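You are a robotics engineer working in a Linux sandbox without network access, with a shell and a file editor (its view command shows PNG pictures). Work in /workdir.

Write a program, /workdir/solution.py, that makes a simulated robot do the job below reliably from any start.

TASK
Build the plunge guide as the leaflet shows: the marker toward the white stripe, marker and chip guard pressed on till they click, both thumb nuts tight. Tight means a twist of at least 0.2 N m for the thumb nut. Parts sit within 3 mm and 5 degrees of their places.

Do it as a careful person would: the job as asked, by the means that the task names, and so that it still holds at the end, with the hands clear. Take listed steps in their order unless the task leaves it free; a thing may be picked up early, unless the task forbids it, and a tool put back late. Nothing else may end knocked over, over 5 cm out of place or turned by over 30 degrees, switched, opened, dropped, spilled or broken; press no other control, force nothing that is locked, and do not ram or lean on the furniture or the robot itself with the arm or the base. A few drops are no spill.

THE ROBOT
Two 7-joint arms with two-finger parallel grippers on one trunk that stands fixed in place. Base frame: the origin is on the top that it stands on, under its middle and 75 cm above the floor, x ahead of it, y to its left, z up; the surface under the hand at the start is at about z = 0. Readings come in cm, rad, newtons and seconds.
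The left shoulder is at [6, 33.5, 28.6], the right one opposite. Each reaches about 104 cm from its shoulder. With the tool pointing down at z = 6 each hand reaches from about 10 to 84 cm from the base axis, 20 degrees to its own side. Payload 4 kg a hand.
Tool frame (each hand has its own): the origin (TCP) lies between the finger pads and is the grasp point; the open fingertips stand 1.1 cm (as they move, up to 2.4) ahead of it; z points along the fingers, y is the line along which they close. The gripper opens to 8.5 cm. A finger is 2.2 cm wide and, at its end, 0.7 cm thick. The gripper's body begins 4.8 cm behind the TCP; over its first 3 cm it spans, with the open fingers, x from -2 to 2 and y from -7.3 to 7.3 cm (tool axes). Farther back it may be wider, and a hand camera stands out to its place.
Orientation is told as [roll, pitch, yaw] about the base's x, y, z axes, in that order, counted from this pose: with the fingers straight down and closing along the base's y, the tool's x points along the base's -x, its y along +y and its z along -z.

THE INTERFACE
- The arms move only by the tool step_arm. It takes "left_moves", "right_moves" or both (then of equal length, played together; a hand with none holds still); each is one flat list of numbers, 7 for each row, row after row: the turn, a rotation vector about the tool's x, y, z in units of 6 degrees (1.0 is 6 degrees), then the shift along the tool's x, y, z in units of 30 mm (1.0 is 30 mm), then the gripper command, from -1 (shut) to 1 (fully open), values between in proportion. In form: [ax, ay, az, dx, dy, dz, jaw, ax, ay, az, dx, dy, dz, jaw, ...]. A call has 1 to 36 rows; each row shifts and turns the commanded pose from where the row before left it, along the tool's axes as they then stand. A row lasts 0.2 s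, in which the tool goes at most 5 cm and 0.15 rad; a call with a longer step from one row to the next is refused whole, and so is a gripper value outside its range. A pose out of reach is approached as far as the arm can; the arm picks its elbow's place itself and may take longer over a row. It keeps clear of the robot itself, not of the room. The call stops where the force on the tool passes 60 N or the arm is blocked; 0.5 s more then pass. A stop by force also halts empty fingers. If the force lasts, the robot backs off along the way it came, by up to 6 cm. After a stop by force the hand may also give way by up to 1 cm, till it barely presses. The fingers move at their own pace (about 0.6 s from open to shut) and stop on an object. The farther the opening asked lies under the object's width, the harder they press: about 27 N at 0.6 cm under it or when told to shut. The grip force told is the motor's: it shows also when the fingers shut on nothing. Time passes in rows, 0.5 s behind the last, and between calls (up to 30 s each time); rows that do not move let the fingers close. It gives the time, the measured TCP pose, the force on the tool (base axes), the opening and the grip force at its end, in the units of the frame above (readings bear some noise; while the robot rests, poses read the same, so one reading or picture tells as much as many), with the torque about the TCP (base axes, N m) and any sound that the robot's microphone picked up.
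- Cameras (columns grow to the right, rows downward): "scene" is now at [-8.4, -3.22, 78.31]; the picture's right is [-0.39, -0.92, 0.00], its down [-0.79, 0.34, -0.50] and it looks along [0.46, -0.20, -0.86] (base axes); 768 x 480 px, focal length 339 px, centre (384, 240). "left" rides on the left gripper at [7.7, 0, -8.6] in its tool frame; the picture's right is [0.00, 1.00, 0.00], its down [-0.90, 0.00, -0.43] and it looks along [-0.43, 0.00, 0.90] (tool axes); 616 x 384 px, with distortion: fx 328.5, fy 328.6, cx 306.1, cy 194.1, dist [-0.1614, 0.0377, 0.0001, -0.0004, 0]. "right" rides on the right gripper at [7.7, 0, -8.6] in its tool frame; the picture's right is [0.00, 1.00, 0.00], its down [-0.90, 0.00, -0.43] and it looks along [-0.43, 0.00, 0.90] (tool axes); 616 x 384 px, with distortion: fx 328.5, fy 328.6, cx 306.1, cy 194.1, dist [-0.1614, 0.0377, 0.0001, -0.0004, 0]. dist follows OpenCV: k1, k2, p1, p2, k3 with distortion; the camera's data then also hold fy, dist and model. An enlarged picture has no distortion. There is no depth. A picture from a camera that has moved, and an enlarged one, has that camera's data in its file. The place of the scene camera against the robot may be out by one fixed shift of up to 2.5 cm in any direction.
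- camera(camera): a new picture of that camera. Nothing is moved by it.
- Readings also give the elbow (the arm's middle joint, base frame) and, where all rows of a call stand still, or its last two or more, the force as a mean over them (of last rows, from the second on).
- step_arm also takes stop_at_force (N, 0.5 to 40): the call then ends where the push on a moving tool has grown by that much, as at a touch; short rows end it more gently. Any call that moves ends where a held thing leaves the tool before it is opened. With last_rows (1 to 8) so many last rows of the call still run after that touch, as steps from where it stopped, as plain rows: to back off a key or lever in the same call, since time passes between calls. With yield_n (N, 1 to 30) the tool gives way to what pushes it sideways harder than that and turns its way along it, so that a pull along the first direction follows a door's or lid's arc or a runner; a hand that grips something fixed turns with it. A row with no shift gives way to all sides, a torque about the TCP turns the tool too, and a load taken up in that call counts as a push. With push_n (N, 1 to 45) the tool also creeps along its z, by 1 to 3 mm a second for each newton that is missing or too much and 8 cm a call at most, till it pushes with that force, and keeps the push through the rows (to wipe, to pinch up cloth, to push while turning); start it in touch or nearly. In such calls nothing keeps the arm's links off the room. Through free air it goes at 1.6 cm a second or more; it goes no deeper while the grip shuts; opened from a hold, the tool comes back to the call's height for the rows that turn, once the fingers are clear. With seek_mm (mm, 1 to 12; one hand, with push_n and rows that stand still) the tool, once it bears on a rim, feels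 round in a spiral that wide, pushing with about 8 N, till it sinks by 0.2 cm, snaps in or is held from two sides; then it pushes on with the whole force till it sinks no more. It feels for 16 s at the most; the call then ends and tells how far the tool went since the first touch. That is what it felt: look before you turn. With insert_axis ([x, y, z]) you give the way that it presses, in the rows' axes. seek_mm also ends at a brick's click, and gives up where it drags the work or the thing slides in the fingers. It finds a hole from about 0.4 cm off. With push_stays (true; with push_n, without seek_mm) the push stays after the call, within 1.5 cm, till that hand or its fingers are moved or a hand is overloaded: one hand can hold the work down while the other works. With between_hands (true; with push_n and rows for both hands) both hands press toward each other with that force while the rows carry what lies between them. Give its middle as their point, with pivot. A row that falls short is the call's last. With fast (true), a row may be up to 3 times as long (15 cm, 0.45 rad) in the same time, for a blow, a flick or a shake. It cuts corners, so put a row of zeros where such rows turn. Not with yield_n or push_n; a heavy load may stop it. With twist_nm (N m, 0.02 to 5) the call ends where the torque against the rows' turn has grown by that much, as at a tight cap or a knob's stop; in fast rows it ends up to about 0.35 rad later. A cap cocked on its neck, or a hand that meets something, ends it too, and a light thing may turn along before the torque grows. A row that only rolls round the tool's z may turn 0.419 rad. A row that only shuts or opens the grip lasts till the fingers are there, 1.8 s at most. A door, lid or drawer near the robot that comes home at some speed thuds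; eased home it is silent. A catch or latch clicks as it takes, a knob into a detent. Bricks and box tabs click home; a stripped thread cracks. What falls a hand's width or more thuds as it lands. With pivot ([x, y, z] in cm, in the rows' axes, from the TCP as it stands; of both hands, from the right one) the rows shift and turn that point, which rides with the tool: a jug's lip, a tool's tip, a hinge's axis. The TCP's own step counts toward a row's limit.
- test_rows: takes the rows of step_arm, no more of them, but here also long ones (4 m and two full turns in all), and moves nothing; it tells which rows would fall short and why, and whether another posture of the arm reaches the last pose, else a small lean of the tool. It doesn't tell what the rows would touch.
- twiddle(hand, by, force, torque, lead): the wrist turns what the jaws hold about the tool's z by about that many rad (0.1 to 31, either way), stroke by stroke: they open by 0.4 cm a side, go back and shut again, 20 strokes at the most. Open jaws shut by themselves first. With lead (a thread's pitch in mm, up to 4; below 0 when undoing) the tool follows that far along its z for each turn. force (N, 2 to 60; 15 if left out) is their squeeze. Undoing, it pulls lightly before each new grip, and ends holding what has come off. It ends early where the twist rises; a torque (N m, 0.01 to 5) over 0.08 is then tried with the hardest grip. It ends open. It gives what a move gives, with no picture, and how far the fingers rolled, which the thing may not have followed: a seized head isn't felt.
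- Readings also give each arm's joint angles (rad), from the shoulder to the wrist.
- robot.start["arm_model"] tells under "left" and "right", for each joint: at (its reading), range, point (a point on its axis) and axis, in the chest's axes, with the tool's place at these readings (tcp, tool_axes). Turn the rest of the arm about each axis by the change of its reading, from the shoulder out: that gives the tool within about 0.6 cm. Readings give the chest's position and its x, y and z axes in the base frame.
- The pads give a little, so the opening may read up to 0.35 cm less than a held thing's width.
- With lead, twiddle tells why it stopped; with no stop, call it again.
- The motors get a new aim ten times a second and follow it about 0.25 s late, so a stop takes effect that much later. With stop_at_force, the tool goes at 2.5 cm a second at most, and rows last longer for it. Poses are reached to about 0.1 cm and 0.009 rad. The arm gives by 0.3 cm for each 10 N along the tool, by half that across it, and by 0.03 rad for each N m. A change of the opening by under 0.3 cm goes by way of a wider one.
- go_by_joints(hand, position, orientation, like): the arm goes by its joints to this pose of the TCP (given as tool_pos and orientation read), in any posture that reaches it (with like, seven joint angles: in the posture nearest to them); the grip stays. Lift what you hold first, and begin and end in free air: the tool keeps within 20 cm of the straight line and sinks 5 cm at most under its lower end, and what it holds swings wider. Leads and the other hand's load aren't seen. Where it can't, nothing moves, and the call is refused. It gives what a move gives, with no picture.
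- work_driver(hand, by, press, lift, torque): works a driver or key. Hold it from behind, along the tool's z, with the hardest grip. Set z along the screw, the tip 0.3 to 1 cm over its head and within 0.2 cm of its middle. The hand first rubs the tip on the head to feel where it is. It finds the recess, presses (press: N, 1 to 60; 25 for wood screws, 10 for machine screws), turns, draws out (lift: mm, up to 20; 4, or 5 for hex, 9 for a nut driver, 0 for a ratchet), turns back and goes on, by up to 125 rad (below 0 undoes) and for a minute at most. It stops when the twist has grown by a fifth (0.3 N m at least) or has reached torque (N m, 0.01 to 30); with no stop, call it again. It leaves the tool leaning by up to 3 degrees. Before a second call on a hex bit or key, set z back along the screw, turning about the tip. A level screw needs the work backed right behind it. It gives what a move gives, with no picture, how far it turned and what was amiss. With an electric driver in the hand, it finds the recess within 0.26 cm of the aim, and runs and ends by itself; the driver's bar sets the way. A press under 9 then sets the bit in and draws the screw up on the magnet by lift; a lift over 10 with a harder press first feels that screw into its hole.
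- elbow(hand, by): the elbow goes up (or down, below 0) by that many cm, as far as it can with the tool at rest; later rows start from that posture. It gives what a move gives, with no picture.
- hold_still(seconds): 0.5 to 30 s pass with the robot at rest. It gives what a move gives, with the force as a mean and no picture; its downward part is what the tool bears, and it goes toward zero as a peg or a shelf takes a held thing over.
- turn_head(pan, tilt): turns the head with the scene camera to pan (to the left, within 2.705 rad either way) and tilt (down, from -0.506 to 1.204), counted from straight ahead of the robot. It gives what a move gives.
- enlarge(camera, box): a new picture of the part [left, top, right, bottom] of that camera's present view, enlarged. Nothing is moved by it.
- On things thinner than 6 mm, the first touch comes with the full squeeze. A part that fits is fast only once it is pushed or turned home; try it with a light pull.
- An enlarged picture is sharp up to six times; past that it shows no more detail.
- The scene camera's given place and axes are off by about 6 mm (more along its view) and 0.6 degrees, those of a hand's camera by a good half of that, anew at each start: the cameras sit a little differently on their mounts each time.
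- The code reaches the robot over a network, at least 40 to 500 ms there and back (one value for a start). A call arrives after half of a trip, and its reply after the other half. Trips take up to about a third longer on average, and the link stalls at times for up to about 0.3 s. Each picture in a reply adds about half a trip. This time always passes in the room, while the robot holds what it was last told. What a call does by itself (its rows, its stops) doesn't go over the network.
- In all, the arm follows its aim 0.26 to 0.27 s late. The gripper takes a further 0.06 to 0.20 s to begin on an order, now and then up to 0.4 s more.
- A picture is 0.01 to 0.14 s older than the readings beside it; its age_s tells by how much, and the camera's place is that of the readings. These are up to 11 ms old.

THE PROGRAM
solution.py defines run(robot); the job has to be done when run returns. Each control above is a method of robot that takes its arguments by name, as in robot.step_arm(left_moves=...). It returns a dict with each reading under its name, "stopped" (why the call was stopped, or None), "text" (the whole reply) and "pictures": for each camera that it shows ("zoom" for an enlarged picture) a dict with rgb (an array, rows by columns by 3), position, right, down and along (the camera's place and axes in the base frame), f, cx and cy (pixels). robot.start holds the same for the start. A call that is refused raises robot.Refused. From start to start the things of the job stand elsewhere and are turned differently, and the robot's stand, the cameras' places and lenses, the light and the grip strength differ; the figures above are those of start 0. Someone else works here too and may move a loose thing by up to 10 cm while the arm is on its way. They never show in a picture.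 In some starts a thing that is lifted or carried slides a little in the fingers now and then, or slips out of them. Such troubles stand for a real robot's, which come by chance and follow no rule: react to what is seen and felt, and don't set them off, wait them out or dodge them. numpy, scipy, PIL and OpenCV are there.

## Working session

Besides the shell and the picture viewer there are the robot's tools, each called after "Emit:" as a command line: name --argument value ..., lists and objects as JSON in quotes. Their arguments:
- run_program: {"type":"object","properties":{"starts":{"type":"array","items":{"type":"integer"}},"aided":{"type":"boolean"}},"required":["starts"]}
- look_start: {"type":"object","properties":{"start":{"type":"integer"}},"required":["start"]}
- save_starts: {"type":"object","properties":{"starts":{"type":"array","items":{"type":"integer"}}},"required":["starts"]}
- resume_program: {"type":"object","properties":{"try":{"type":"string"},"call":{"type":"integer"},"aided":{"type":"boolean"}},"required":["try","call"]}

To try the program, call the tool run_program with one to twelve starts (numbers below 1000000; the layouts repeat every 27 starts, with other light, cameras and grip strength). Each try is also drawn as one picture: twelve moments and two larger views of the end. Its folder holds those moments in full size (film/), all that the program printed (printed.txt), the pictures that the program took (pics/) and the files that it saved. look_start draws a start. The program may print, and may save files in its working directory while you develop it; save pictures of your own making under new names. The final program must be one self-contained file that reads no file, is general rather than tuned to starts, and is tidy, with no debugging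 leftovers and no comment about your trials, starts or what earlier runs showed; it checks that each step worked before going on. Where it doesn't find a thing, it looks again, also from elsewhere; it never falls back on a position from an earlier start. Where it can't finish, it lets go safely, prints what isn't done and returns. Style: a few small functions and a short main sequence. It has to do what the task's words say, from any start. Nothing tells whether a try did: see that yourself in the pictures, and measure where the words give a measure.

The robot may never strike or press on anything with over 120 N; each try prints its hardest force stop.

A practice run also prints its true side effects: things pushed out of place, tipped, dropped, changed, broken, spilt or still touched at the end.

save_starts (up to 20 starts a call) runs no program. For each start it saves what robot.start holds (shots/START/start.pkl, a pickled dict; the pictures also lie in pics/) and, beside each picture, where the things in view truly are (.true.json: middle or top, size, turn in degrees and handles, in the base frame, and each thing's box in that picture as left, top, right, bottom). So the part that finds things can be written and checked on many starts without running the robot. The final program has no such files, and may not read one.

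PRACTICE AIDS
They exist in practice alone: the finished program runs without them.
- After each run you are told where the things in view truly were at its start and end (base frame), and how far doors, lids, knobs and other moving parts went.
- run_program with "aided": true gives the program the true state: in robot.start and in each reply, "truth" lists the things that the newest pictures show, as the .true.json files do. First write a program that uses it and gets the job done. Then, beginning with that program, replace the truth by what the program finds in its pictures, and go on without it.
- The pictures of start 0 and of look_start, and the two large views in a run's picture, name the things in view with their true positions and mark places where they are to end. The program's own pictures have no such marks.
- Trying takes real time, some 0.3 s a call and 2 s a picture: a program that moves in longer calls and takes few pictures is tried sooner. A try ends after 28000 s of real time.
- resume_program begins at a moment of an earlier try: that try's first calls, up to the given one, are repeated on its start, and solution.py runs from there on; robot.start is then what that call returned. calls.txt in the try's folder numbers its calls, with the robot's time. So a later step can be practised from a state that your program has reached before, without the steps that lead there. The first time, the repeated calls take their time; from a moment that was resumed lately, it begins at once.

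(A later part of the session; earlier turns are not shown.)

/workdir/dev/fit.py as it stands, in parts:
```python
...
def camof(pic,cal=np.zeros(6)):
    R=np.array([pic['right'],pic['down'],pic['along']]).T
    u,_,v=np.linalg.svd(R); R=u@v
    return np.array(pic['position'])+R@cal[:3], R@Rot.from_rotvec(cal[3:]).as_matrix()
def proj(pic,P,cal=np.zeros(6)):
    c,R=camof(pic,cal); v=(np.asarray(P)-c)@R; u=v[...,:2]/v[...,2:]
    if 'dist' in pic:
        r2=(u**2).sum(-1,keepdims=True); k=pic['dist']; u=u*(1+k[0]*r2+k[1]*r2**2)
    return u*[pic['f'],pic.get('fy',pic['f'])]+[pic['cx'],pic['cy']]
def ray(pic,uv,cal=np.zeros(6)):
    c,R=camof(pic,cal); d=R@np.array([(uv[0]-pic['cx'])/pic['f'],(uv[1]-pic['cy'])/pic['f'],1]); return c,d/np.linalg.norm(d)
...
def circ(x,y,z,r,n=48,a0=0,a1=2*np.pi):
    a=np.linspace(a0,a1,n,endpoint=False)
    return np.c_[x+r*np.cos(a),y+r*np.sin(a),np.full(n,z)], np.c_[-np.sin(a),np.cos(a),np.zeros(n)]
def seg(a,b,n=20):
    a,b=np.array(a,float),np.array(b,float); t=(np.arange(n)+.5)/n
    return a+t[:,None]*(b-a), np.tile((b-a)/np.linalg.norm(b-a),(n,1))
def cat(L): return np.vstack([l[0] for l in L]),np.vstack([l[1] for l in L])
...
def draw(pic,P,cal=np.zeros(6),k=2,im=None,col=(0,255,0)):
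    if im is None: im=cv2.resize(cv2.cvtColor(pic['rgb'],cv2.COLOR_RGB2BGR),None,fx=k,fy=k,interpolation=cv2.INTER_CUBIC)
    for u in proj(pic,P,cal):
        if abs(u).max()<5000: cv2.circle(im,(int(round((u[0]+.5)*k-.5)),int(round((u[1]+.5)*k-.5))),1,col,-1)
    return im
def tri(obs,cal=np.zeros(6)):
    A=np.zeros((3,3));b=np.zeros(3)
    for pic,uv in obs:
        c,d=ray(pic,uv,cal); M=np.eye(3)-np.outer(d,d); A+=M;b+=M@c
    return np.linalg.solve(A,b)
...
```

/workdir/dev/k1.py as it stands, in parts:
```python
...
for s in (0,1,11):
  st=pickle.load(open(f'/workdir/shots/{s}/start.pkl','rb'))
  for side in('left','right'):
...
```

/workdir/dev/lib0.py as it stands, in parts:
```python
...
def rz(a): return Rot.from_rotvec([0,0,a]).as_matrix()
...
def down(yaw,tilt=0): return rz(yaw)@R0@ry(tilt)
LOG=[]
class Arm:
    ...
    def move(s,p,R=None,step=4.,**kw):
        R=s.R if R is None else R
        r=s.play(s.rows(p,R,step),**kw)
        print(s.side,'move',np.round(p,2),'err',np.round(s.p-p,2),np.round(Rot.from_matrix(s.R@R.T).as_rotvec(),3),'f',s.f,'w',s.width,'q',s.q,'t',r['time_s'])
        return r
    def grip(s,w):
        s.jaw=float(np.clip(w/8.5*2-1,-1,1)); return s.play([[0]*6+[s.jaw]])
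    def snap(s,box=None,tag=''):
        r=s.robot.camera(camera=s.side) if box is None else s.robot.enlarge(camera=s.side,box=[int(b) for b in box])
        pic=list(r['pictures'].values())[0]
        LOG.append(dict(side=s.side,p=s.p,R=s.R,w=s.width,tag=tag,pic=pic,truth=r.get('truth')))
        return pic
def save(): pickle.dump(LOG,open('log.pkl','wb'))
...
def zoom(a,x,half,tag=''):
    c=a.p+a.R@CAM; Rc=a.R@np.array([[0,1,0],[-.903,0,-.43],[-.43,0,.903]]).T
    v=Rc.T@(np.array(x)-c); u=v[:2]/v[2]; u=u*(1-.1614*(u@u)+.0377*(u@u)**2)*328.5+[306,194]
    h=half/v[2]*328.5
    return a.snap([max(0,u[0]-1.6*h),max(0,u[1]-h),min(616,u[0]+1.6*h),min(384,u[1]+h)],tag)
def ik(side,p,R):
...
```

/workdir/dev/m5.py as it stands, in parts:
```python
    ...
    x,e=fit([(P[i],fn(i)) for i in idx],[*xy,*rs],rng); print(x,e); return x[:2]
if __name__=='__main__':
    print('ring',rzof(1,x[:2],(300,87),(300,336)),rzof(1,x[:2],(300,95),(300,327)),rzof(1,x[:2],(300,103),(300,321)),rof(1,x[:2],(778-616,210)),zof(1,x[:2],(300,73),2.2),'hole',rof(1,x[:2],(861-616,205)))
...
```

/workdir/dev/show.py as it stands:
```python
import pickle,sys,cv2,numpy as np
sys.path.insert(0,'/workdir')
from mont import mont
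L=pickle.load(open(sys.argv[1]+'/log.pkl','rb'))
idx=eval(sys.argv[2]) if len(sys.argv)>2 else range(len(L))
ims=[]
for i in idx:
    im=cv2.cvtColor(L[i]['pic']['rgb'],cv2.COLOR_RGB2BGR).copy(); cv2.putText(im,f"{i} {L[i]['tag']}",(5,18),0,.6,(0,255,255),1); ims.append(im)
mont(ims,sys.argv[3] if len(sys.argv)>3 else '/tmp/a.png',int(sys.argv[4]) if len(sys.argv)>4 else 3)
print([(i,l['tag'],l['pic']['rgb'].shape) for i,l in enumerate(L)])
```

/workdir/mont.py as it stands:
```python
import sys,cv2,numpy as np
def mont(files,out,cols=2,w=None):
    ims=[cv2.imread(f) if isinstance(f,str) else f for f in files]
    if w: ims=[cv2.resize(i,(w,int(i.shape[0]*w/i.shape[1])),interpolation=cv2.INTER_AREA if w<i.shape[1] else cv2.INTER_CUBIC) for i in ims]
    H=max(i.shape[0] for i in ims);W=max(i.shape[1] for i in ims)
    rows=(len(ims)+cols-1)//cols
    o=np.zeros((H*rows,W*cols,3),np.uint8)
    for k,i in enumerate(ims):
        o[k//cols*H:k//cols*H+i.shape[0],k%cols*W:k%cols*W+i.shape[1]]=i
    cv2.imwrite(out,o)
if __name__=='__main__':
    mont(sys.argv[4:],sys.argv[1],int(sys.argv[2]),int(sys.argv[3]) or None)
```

```bash
cd /workdir; cat > dev/e4.py <<'E'
def run(robot):
    t0=time.time()
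    L,Rr=Arm(robot,'left'),Arm(robot,'right')
    try:
        L.move([30,20,50],down(1.)); L.move([27,0,55],down(np.pi,0)); 
        def H(roll): return np.array([[1,0,0],[0,0,1],[0,-1,0.]])@rz(roll)
        print([ (r,ik('right',[25,5,33],H(r))) for r in (0,1.57,3.14,4.71)])
        Rr.move([30,-20,35],down(1.57)); Rr.move([25,5,33],H(0)); 
        for roll,w in ((0,8.5),(0,2.7),(1.57,2.7),(1.57,0),(1.57,4.9),(1.57,6.5),(1.57,8.5),(2.4,4)):
            Rr.move([25,5,33],H(roll)); Rr.grip(w)
            zoom(L,[25,-4,33],11,'grip'); LOG[-1]['other']=(Rr.p,Rr.R,Rr.width)
            Rr.snap(tag='own')
    finally:
        print('t',time.time()-t0); save()
E
cat dev/lib0.py dev/e4.py > solution.py
```

```text
(no output)
```

Emit:
run_program --starts '[1,28]' --aided true

```text
start 1: the program ran to its end; ended at 36 s after 36 calls; force stops 0; side effects: none; picture: runs/007_start1/film.png
truly, at the start (base frame, cm): plunge guide base middle [21.8, 0.5, 8.6], turned -97.0 degrees; drill bush middle [12.3, 6.8, 1.4], turned -95.0 degrees; green spring middle [28.7, 14.6, 2.8], turned -65.0 degrees; green spring middle [16.8, 14.4, 2.8], turned -56.0 degrees; guide carriage middle [16.8, -18.8, 1.5], turned -73.0 degrees; flanged bearing middle [10.7, 22.7, 1.2], turned -69.0 degrees; drill spindle middle [27.2, 32.2, 7.8], turned -83.0 degrees; guide bridge middle [29.5, -36.9, 1.6], turned -16.0 degrees; chip guard middle [9.0, 14.4, 1.7], turned -108.0 degrees; tracking marker middle [13.3, -31.4, 1.7], turned -84.0 degrees; thumb nut middle [29.0, -13.3, 0.9], turned -87.0 degrees; thumb nut middle [26.9, -22.4, 0.9], turned -69.0 degrees; leaflet middle [50.3, -2.5, 13.3], turned -111.0 degrees; spindle stand middle [27.2, 32.1, 3.0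], turned -83.0 degrees; bridge rest middle [29.5, -36.9, 0.5], turned -18.0 degrees
truly, at the end (base frame, cm): plunge guide base middle [21.8, 0.5, 8.6], turned -97.0 degrees; drill bush middle [12.3, 6.8, 1.4], turned -95.0 degrees; green spring middle [28.7, 14.6, 2.8], turned -65.0 degrees; green spring middle [16.8, 14.4, 2.8], turned -56.0 degrees; guide carriage middle [16.8, -18.8, 1.5], turned -73.0 degrees; flanged bearing middle [10.7, 22.7, 1.2], turned -69.0 degrees; drill spindle middle [27.2, 32.2, 7.8], turned -83.0 degrees; guide bridge middle [29.5, -36.9, 1.6], turned -16.0 degrees; chip guard middle [9.0, 14.4, 1.7], turned -108.0 degrees; tracking marker middle [13.3, -31.4, 1.7], turned -84.0 degrees; thumb nut middle [29.0, -13.3, 0.9], turned -87.0 degrees; thumb nut middle [26.9, -22.4, 0.9], turned -69.0 degrees; leaflet middle [50.3, -2.5, 13.3], turned -111.0 degrees; spindle stand middle [27.2, 32.1, 3.0], turned -83.0 degrees
left move [30 20 50] err [ 0.03  0.01 -0.02] [ 0.002 -0.001 -0.002] f [-0.3 -0.3  0. ] w 8.55 q [-0.71  -0.079 -1.052  1.269 -0.072  1.911  1.78 ] t 2.4
left move [27  0 55] err [ 0.73  5.01 -1.36] [-0.002 -0.001 -0.536] f [-0.3 -0.9 -0.1] w 8.55 q [-2.234 -0.18  -3.044  0.908 -0.021  2.053 -0.286] t 6.8
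[(0, None), (1.57, None), (3.14, None), (4.71, None)]
right move [ 30 -20  35] err [ 0.03 -0.1  -0.07] [ 0.003 -0.    -0.002] f [-0.1 -0.3  0.1] w 8.51 q [-0.513  0.867 -2.194  1.787  0.705  1.868  3.061] t 10.2
right move [25  5 33] err [ 1.84 -9.22  0.7 ] [-0.454  0.449 -0.446] f [0.2 0.2 0.4] w 8.51 q [-0.323  1.21  -2.588  2.529  1.518  1.428  3.061] t 12.8
right move [25  5 33] err [ 1.88 -9.26  0.7 ] [-0.456  0.45  -0.448] f [-0.3  0.3  0.5] w 8.51 q [-0.323  1.21  -2.588  2.527  1.518  1.428  3.061] t 13.7
right move [25  5 33] err [ 1.88 -9.26  0.7 ] [-0.456  0.45  -0.448] f [-1.  -0.8 -0.6] w 8.51 q [-0.323  1.21  -2.588  2.527  1.518  1.428  3.061] t 16.0
right move [25  5 33] err [ 1.13 -5.12  0.6 ] [-0.372 -0.592  0.007] f [-0.4 -0.1 -0.2] w 2.65 q [-0.848  0.894 -1.901  2.532  2.587  0.195  2.016] t 21.3
right move [25  5 33] err [ 1.19 -4.5   0.59] [-0.327 -0.518  0.016] f [ 0.9 -0.6 -0.2] w 2.65 q [-0.803  0.939 -1.85   2.529  2.745  0.201  1.841] t 23.6
right move [25  5 33] err [ 1.14 -3.99  0.59] [-0.298 -0.47   0.014] f [ 0.6 -0.8 -0.4] w 0.0 q [-0.757  0.988 -1.833  2.532  2.742  0.237  1.829] t 26.1
right move [25  5 33] err [ 1.2  -3.49  0.66] [-0.265 -0.41   0.017] f [ 1.   0.  -0.7] w 4.81 q [-0.726  1.019 -1.799  2.531  2.848  0.25   1.703] t 28.8
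right move [25  5 33] err [ 1.15 -3.01  0.65] [-0.232 -0.36   0.026] f [ 0.2 -0.9  0.5] w 6.58 q [-0.693  1.065 -1.772  2.527  2.916  0.262  1.634] t 31.3
right move [25  5 33] err [ 0.91 -1.81  0.54] [-0.132 -0.724  0.079] f [ 0.1  0.2 -0.3] w 8.52 q [-0.611  1.201 -1.719  2.531  3.002  0.314  1.211] t 34.4
t 53.25267934799194

start 28: the program ran to its end; ended at 42 s after 36 calls; force stops 0; side effects: none; picture: runs/007_start28/film.png
truly, at the start (base frame, cm): plunge guide base middle [21.8, 0.5, 8.6], turned -97.0 degrees; drill bush middle [12.3, 6.8, 1.4], turned -95.0 degrees; green spring middle [28.7, 14.6, 2.8], turned -65.0 degrees; green spring middle [16.8, 14.4, 2.8], turned -56.0 degrees; guide carriage middle [16.8, -18.8, 1.5], turned -73.0 degrees; flanged bearing middle [10.7, 22.7, 1.2], turned -69.0 degrees; drill spindle middle [27.2, 32.2, 7.8], turned -83.0 degrees; guide bridge middle [29.5, -36.9, 1.6], turned -16.0 degrees; chip guard middle [9.0, 14.4, 1.7], turned -108.0 degrees; tracking marker middle [13.3, -31.4, 1.7], turned -84.0 degrees; thumb nut middle [29.0, -13.3, 0.9], turned -87.0 degrees; thumb nut middle [26.9, -22.4, 0.9], turned -69.0 degrees; leaflet middle [50.3, -2.6, 13.3], turned -111.0 degrees; spindle stand middle [27.2, 32.1, 3.0], turned -83.0 degrees
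truly, at the end (base frame, cm): plunge guide base middle [21.8, 0.5, 8.6], turned -97.0 degrees; drill bush middle [12.3, 6.8, 1.4], turned -95.0 degrees; green spring middle [28.7, 14.6, 2.8], turned -65.0 degrees; green spring middle [16.8, 14.4, 2.8], turned -56.0 degrees; guide carriage middle [16.8, -18.8, 1.5], turned -73.0 degrees; flanged bearing middle [10.7, 22.7, 1.2], turned -69.0 degrees; drill spindle middle [27.2, 32.2, 7.8], turned -83.0 degrees; guide bridge middle [29.5, -36.9, 1.6], turned -16.0 degrees; chip guard middle [9.0, 14.4, 1.7], turned -108.0 degrees; tracking marker middle [13.3, -31.4, 1.7], turned -84.0 degrees; thumb nut middle [29.0, -13.3, 0.9], turned -87.0 degrees; thumb nut middle [26.9, -22.4, 0.9], turned -69.0 degrees; leaflet middle [50.3, -2.6, 13.3], turned -111.0 degrees; spindle stand middle [27.2, 32.1, 3.0], turned -83.0 degrees
left move [30 20 50] err [ 0.08 -0.1  -0.07] [ 0.002 -0.007 -0.   ] f [0.  0.4 1.3] w 8.51 q [-0.08  -0.052 -0.524  1.283 -0.023  1.899  1.691] t 2.3
left move [27  0 55] err [ 0.74  5.96 -1.41] [-0.006  0.004 -0.629] f [-0.1  0.2  0.6] w 8.51 q [ 0.639  0.178 -0.346  0.923  0.059  2.049 -0.323] t 5.8
[(0, None), (1.57, None), (3.14, None), (4.71, None)]
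right move [ 30 -20  35] err [ 0.06 -0.06 -0.06] [ 0.005 -0.002 -0.001] f [-0.1 -0.1 -1. ] w 8.52 q [-0.513  0.869 -2.197  1.789  0.707  1.868  3.06 ] t 10.1
right move [25  5 33] err [ 1.83 -9.22  0.81] [-0.45   0.449 -0.44 ] f [-0.2 -0.1 -0.1] w 8.52 q [-0.278  1.237 -2.621  2.531  1.513  1.489  3.058] t 12.9
right move [25  5 33] err [ 1.86 -9.24  0.8 ] [-0.449  0.45  -0.443] f [-0.1  0.5 -0.9] w 8.52 q [-0.279  1.236 -2.62   2.531  1.513  1.489  3.056] t 13.9
right move [25  5 33] err [ 1.86 -9.24  0.8 ] [-0.449  0.45  -0.443] f [-0.2  0.2  0. ] w 8.52 q [-0.279  1.236 -2.62   2.531  1.513  1.489  3.056] t 16.8
right move [25  5 33] err [ 1.09 -5.04  0.57] [-0.37  -0.59   0.012] f [-0.5  0.  -1. ] w 2.73 q [-0.841  0.901 -1.899  2.531  2.571  0.197  2.033] t 22.9
right move [25  5 33] err [ 1.16 -4.09  0.65] [-0.299 -0.477  0.013] f [-0.1  0.1  0.4] w 2.77 q [-0.766  0.983 -1.833  2.531  2.756  0.229  1.822] t 26.0
right move [25  5 33] err [ 1.1  -3.63  0.61] [-0.269 -0.424  0.017] f [0.3 0.8 0. ] w 0.0 q [-0.733  1.018 -1.805  2.534  2.838  0.25   1.723] t 29.3
right move [25  5 33] err [ 1.15 -3.14  0.69] [-0.24  -0.374  0.026] f [-0.1  0.3 -0.5] w 4.89 q [-0.7    1.065 -1.789  2.525  2.836  0.257  1.716] t 32.5
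right move [25  5 33] err [ 1.19 -2.7   0.63] [-0.214 -0.324  0.026] f [-0.2  0.4 -0.3] w 6.49 q [-0.674  1.094 -1.761  2.527  2.918  0.276  1.621] t 35.7
right move [25  5 33] err [ 0.8  -1.64  0.56] [-0.127 -0.771  0.084] f [ 0.1  0.  -0.2] w 8.48 q [-0.6    1.203 -1.719  2.532  3.     0.325  1.262] t 39.5
t 58.367753982543945
```

```bash
cd /workdir; ls -l --time-style=full-iso runs/00[78]*/{log.pkl,solution.py,film.png}; cut -c1-200 runs/007_start1/printed.txt; python3 dev/show.py runs/007_start1 "range(0,len(L),2)" /tmp/a.png
```

```text
-rw-r--r-- 1 agent agent  1200475 1970-01-01 00:00:00.000000000 +0000 runs/007_start1/film.png
-rw-r--r-- 1 agent agent 11409471 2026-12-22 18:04:51.787533680 +0000 runs/007_start1/log.pkl
-rw-r--r-- 1 agent agent     4861 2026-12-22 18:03:57.665590477 +0000 runs/007_start1/solution.py
-rw-r--r-- 1 agent agent  1230481 1970-01-01 00:00:00.000000000 +0000 runs/007_start28/film.png
-rw-r--r-- 1 agent agent 11409471 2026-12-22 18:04:55.791533500 +0000 runs/007_start28/log.pkl
-rw-r--r-- 1 agent agent     4861 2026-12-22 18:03:56.045202256 +0000 runs/007_start28/solution.py
left move [30 20 50] err [ 0.03  0.01 -0.02] [ 0.002 -0.001 -0.002] f [-0.3 -0.3  0. ] w 8.55 q [-0.71  -0.079 -1.052  1.269 -0.072  1.911  1.78 ] t 2.4
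left move [27  0 55] err [ 0.73  5.01 -1.36] [-0.002 -0.001 -0.536] f [-0.3 -0.9 -0.1] w 8.55 q [-2.234 -0.18  -3.044  0.908 -0.021  2.053 -0.286] t 6.8
[(0, None), (1.57, None), (3.14, None), (4.71, None)]
right move [ 30 -20  35] err [ 0.03 -0.1  -0.07] [ 0.003 -0.    -0.002] f [-0.1 -0.3  0.1] w 8.51 q [-0.513  0.867 -2.194  1.787  0.705  1.868  3.061] t 10.2
right move [25  5 33] err [ 1.84 -9.22  0.7 ] [-0.454  0.449 -0.446] f [0.2 0.2 0.4] w 8.51 q [-0.323  1.21  -2.588  2.529  1.518  1.428  3.061] t 12.8
right move [25  5 33] err [ 1.88 -9.26  0.7 ] [-0.456  0.45  -0.448] f [-0.3  0.3  0.5] w 8.51 q [-0.323  1.21  -2.588  2.527  1.518  1.428  3.061] t 13.7
right move [25  5 33] err [ 1.88 -9.26  0.7 ] [-0.456  0.45  -0.448] f [-1.  -0.8 -0.6] w 8.51 q [-0.323  1.21  -2.588  2.527  1.518  1.428  3.061] t 16.0
right move [25  5 33] err [ 1.13 -5.12  0.6 ] [-0.372 -0.592  0.007] f [-0.4 -0.1 -0.2] w 2.65 q [-0.848  0.894 -1.901  2.532  2.587  0.195  2.016] t 21.3
right move [25  5 33] err [ 1.19 -4.5   0.59] [-0.327 -0.518  0.016] f [ 0.9 -0.6 -0.2] w 2.65 q [-0.803  0.939 -1.85   2.529  2.745  0.201  1.841] t 23.6
right move [25  5 33] err [ 1.14 -3.99  0.59] [-0.298 -0.47   0.014] f [ 0.6 -0.8 -0.4] w 0.0 q [-0.757  0.988 -1.833  2.532  2.742  0.237  1.829] t 26.1
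right move [25  5 33] err [ 1.2  -3.49  0.66] [-0.265 -0.41   0.017] f [ 1.   0.  -0.7] w 4.81 q [-0.726  1.019 -1.799  2.531  2.848  0.25   1.703] t 28.8
right move [25  5 33] err [ 1.15 -3.01  0.65] [-0.232 -0.36   0.026] f [ 0.2 -0.9  0.5] w 6.58 q [-0.693  1.065 -1.772  2.527  2.916  0.262  1.634] t 31.3
right move [25  5 33] err [ 0.91 -1.81  0.54] [-0.132 -0.724  0.079] f [ 0.1  0.2 -0.3] w 8.52 q [-0.611  1.201 -1.719  2.531  3.002  0.314  1.211] t 34.4
t 53.25267934799194
[(0, 'grip', (385, 616, 3)), (1, 'own', (384, 616, 3)), (2, 'grip', (385, 616, 3)), (3, 'own', (384, 616, 3)), (4, 'grip', (385, 616, 3)), (5, 'own', (384, 616, 3)), (6, 'grip', (385, 616, 3)), (7, 'own', (384, 616, 3)), (8, 'grip', (385, 616, 3)), (9, 'own', (384, 616, 3)), (10, 'grip', (385, 616, 3)), (11, 'own', (384, 616, 3)), (12, 'grip', (385, 616, 3)), (13, 'own', (384, 616, 3)), (14, 'grip', (385, 616, 3)), (15, 'own', (384, 616, 3))]
```

View /tmp/a.png

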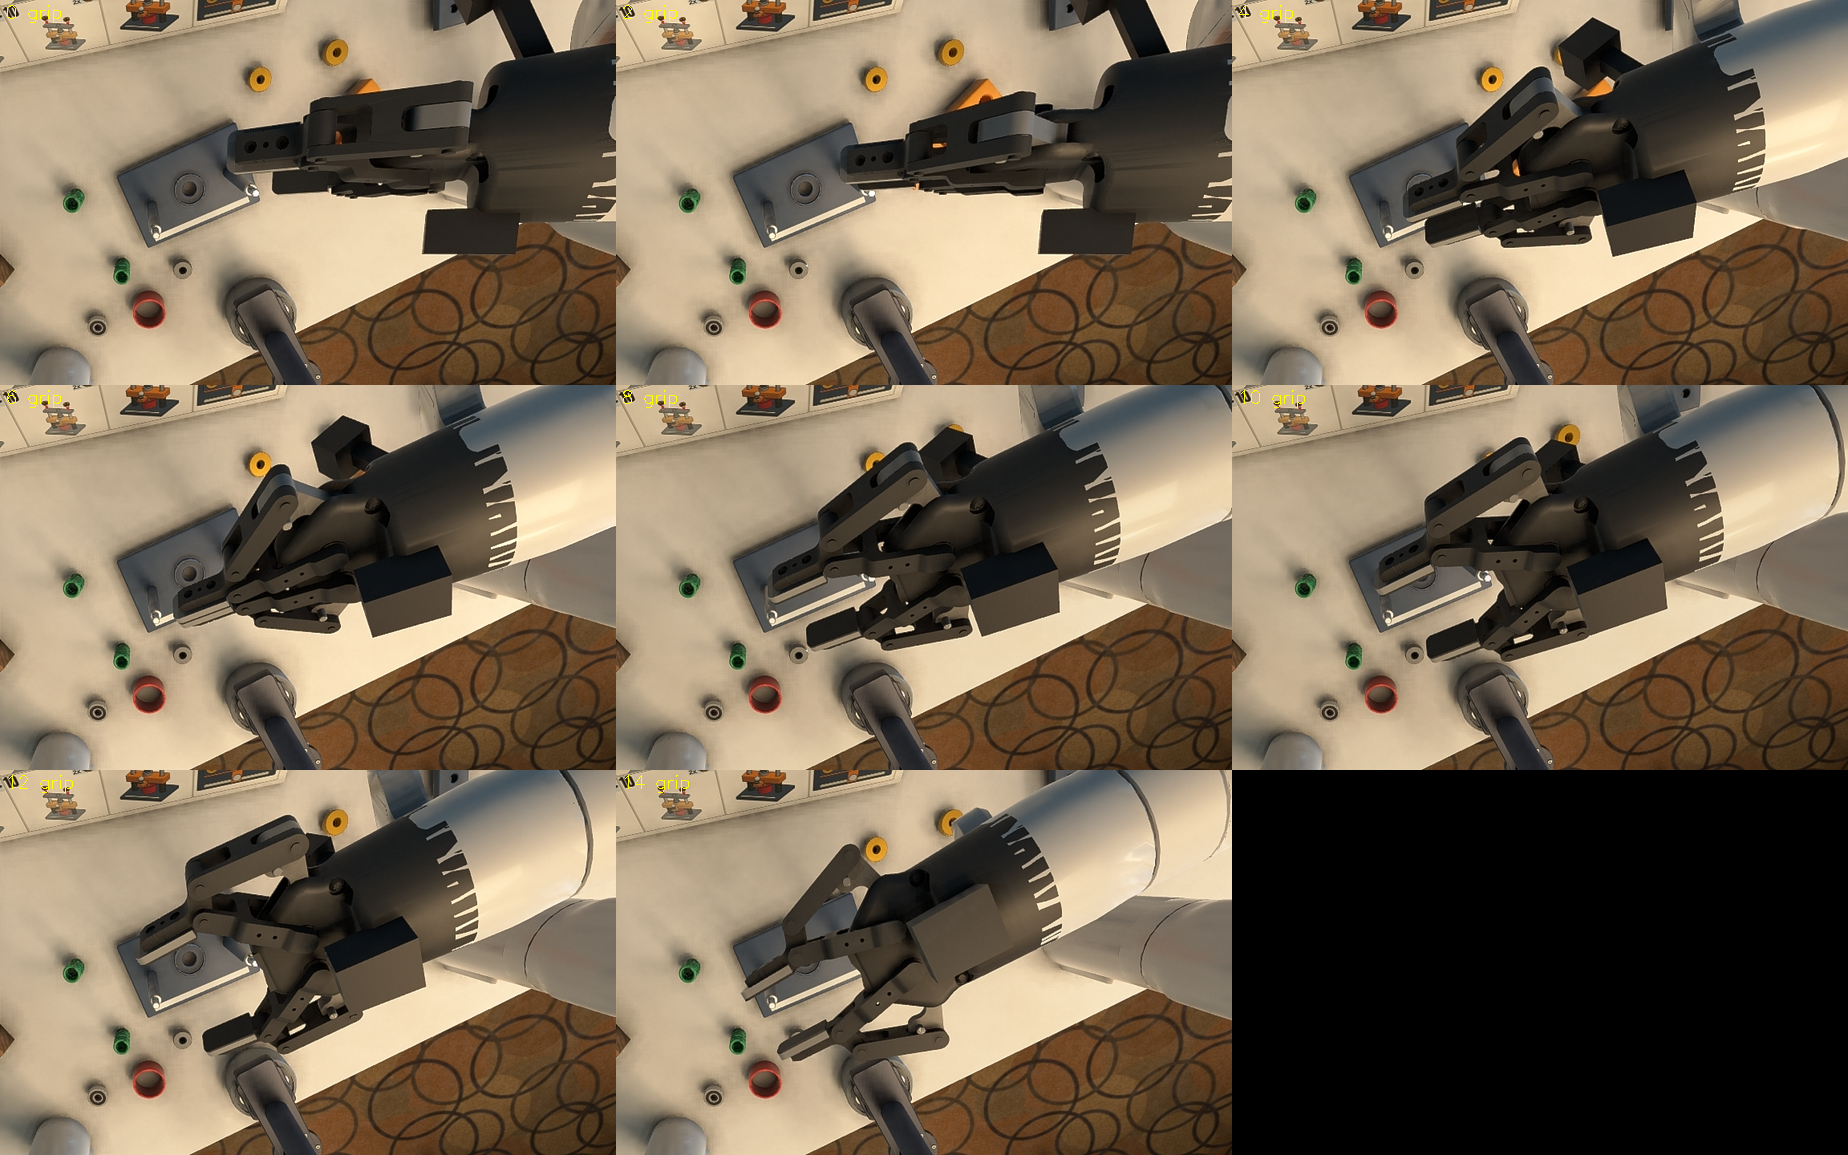

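```bash
cd /workdir/dev; cat > m6.py <<'E'
from fit import *
np.set_printoptions(suppress=True,precision=2)
L=pickle.load(open('/workdir/runs/007_start1/log.pkl','rb')); x=np.load('x6.npy'); cal=x[14:20]
def tp(i):
    p=dict(L[i]['pic']); c,R=camof(p,cal); tp_,tR,w=L[i]['other']; c=tR.T@(c-tp_); R=tR.T@R
    p.update(position=c,right=R[:,0],down=R[:,1],along=R[:,2]); return p
T={i:tp(i) for i in range(0,16,2)}
def t(*o): return tri([(T[i],(u%616,v%385)) for i,u,v in o])
print('box',t((4,1613,256),(14,934,980),(12,341,1015)),t((4,1696,233),(14,1006,940),(12,425,987)),t((4,1607,229),(14,918,926),(12,332,968)),t((4,1694,203),(14,990,883),(12,417,938)))
print('box side',[ (lambda c,d:c+d*(y-c[1])/d[1])(*ray(T[0],u)) for u,y in(((423,253),2),((517,253),2),((427,210),2),((423,253),-2),((517,253),-2),((427,210),-2))],T[0]['position'])
def box(c,h,R=np.eye(3)):
    import itertools
    V=[np.array(s)*h for s in itertools.product((-1,1),repeat=3)]
    return cat([seg(c+R@a,c+R@b,14) for a in V for b in V if (a!=b).sum()==1 and tuple(a)<tuple(b)])[0]
Rc=np.array([[0,1,0],[-.903,0,-.43],[-.43,0,.903]]).T
ims=[]
for i in (0,4,6,14):
    im=draw(T[i],box(np.array([7.7,0,-8.6])-Rc[:,2]*1.25,np.array([1.25,1.25,1.25]),Rc))
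    draw(T[i],box(np.array([-4.6,0,-9.5]),np.array([1.1,1.6,2.3])),im=im,col=(0,0,255))
    draw(T[i],np.vstack([circ(0,0,z,4.2)[0] for z in(-9,-14)]),im=im,col=(255,255,0))
    draw(T[i],box(np.array([0,0,-6.3]),np.array([2,7.3,1.5])),im=im,col=(255,0,255))
    ims.append(im)
mont(ims,'/tmp/a.png',2,924)
E
python3 m6.py
```

```text
box [-5.42  1.28 -8.12] [ -5.47   1.21 -11.82] [-5.25 -1.56 -8.36] [ -5.32  -1.56 -11.88]
box side [array([-5.29,  2.  , -8.38]), array([ -5.25,   2.  , -12.56]), array([-2.84,  2.  , -8.38]), array([-5.33, -2.  , -8.29]), array([ -5.29,  -2.  , -11.91]), array([-3.21, -2.  , -8.29])] [ -5.59 -28.02  -7.7 ]
```

View /tmp/a.png

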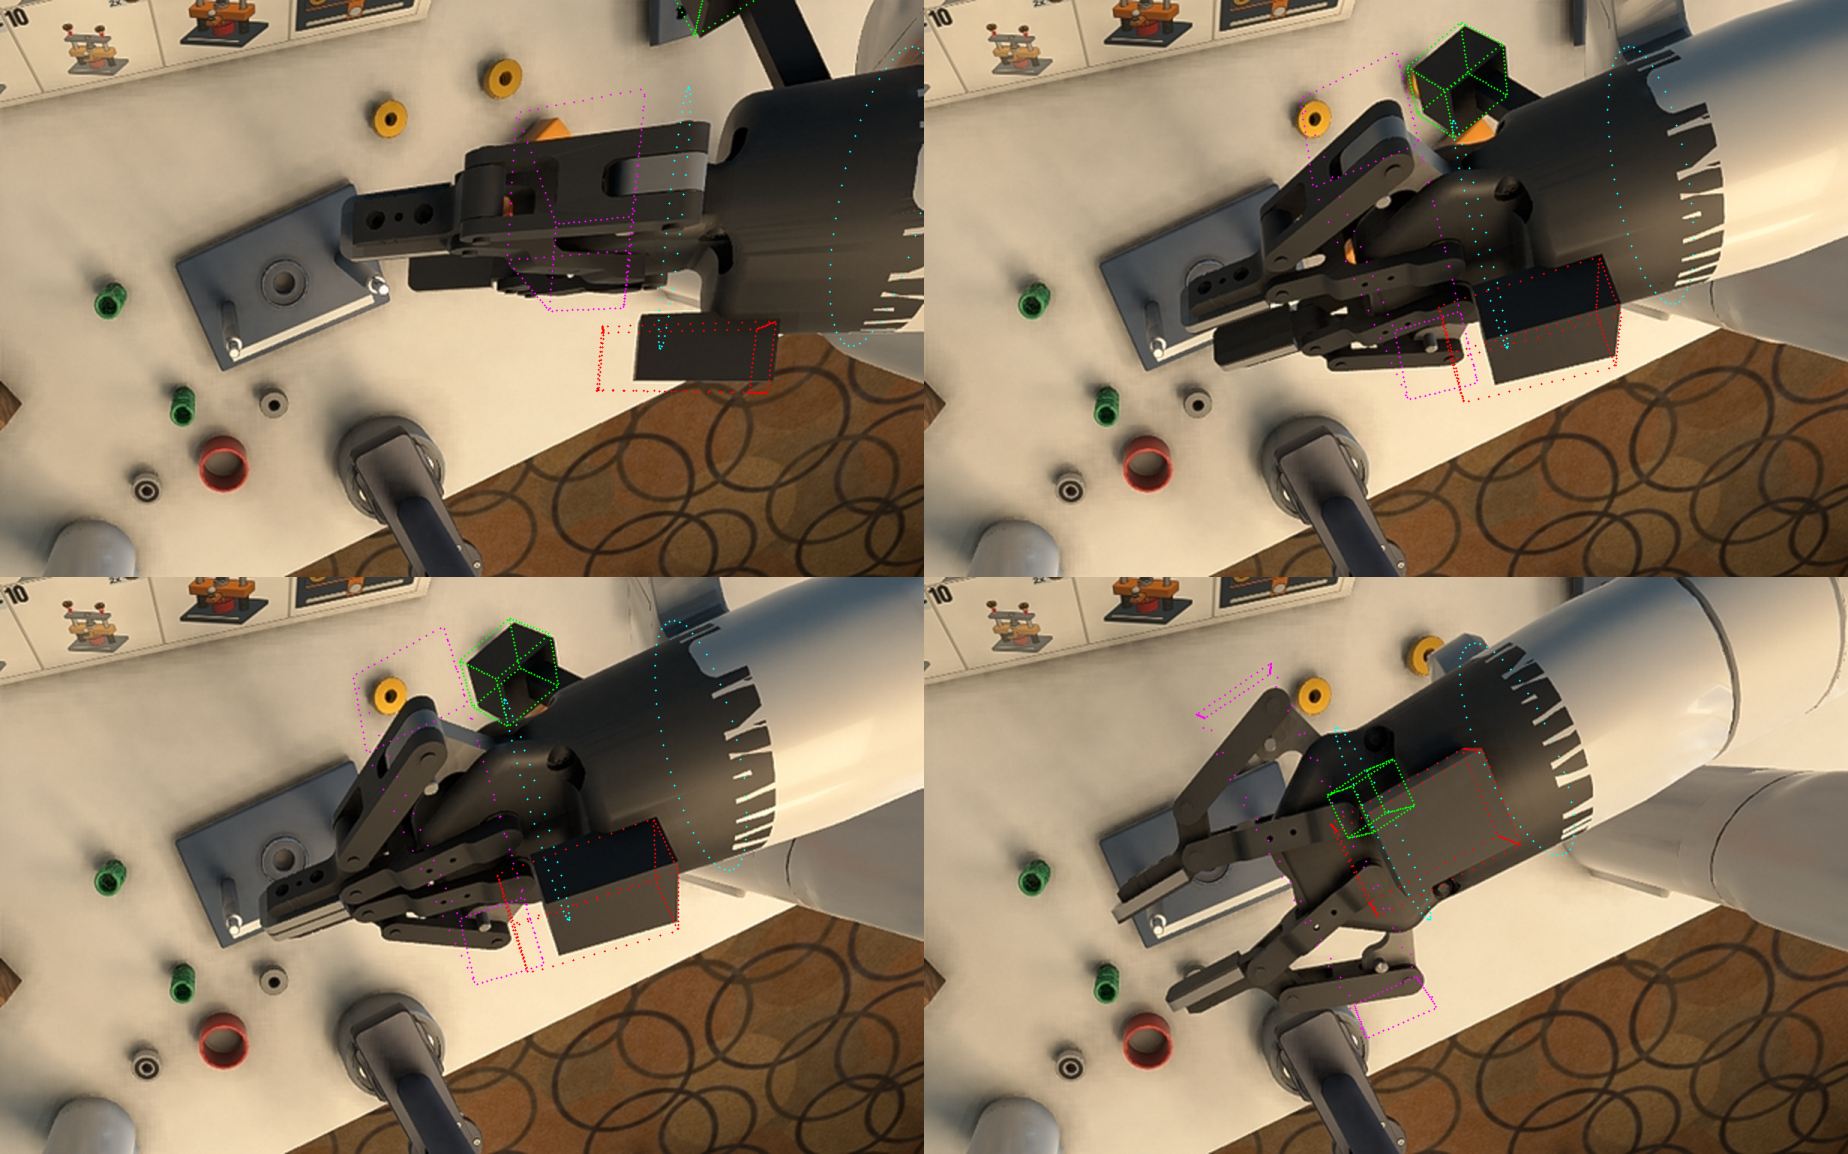

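```bash
cd /workdir/dev; cat > top.py <<'E'
from fit import *
def start(s): return pickle.load(open(f'/workdir/shots/{s}/start.pkl','rb'))
def things(s):
    d={}
    for c in('scene','left','right'):
        for t in json.load(open(f'/workdir/shots/{s}/pics/000_{c}.true.json'))['things']: d[(t['name'],tuple(t['centre']))]=t
    return list(d.values())
if __name__=='__main__':
    ims=[]
    X,Y=np.meshgrid(np.arange(90,-30,-.35),np.arange(100,-100,-.35),indexing='ij')
    for s in (0,1,2,4,5,6,7,9,10,11,13,16):
        p=start(s)['pictures']['scene']; u=proj(p,np.stack([X,Y,0*X],-1)).astype(np.float32)
        im=cv2.remap(cv2.cvtColor(p['rgb'],cv2.COLOR_RGB2BGR),u[...,0],u[...,1],1)
        for y in range(-80,100,20): cv2.line(im,(int((100-y)/.35),0),(int((100-y)/.35),400),(0,255,0) if y==0 else(90,160,90),1)
        for x in range(-20,90,20): cv2.line(im,(0,int((90-x)/.35)),(600,int((90-x)/.35)),(0,255,0) if x==0 else(90,160,90),1)
        cv2.putText(im,str(s),(5,20),0,.7,(0,255,255),2); ims.append(im)
    mont(ims,'/tmp/a.png',3)
E
python3 top.py
```

```text
(no output)
```

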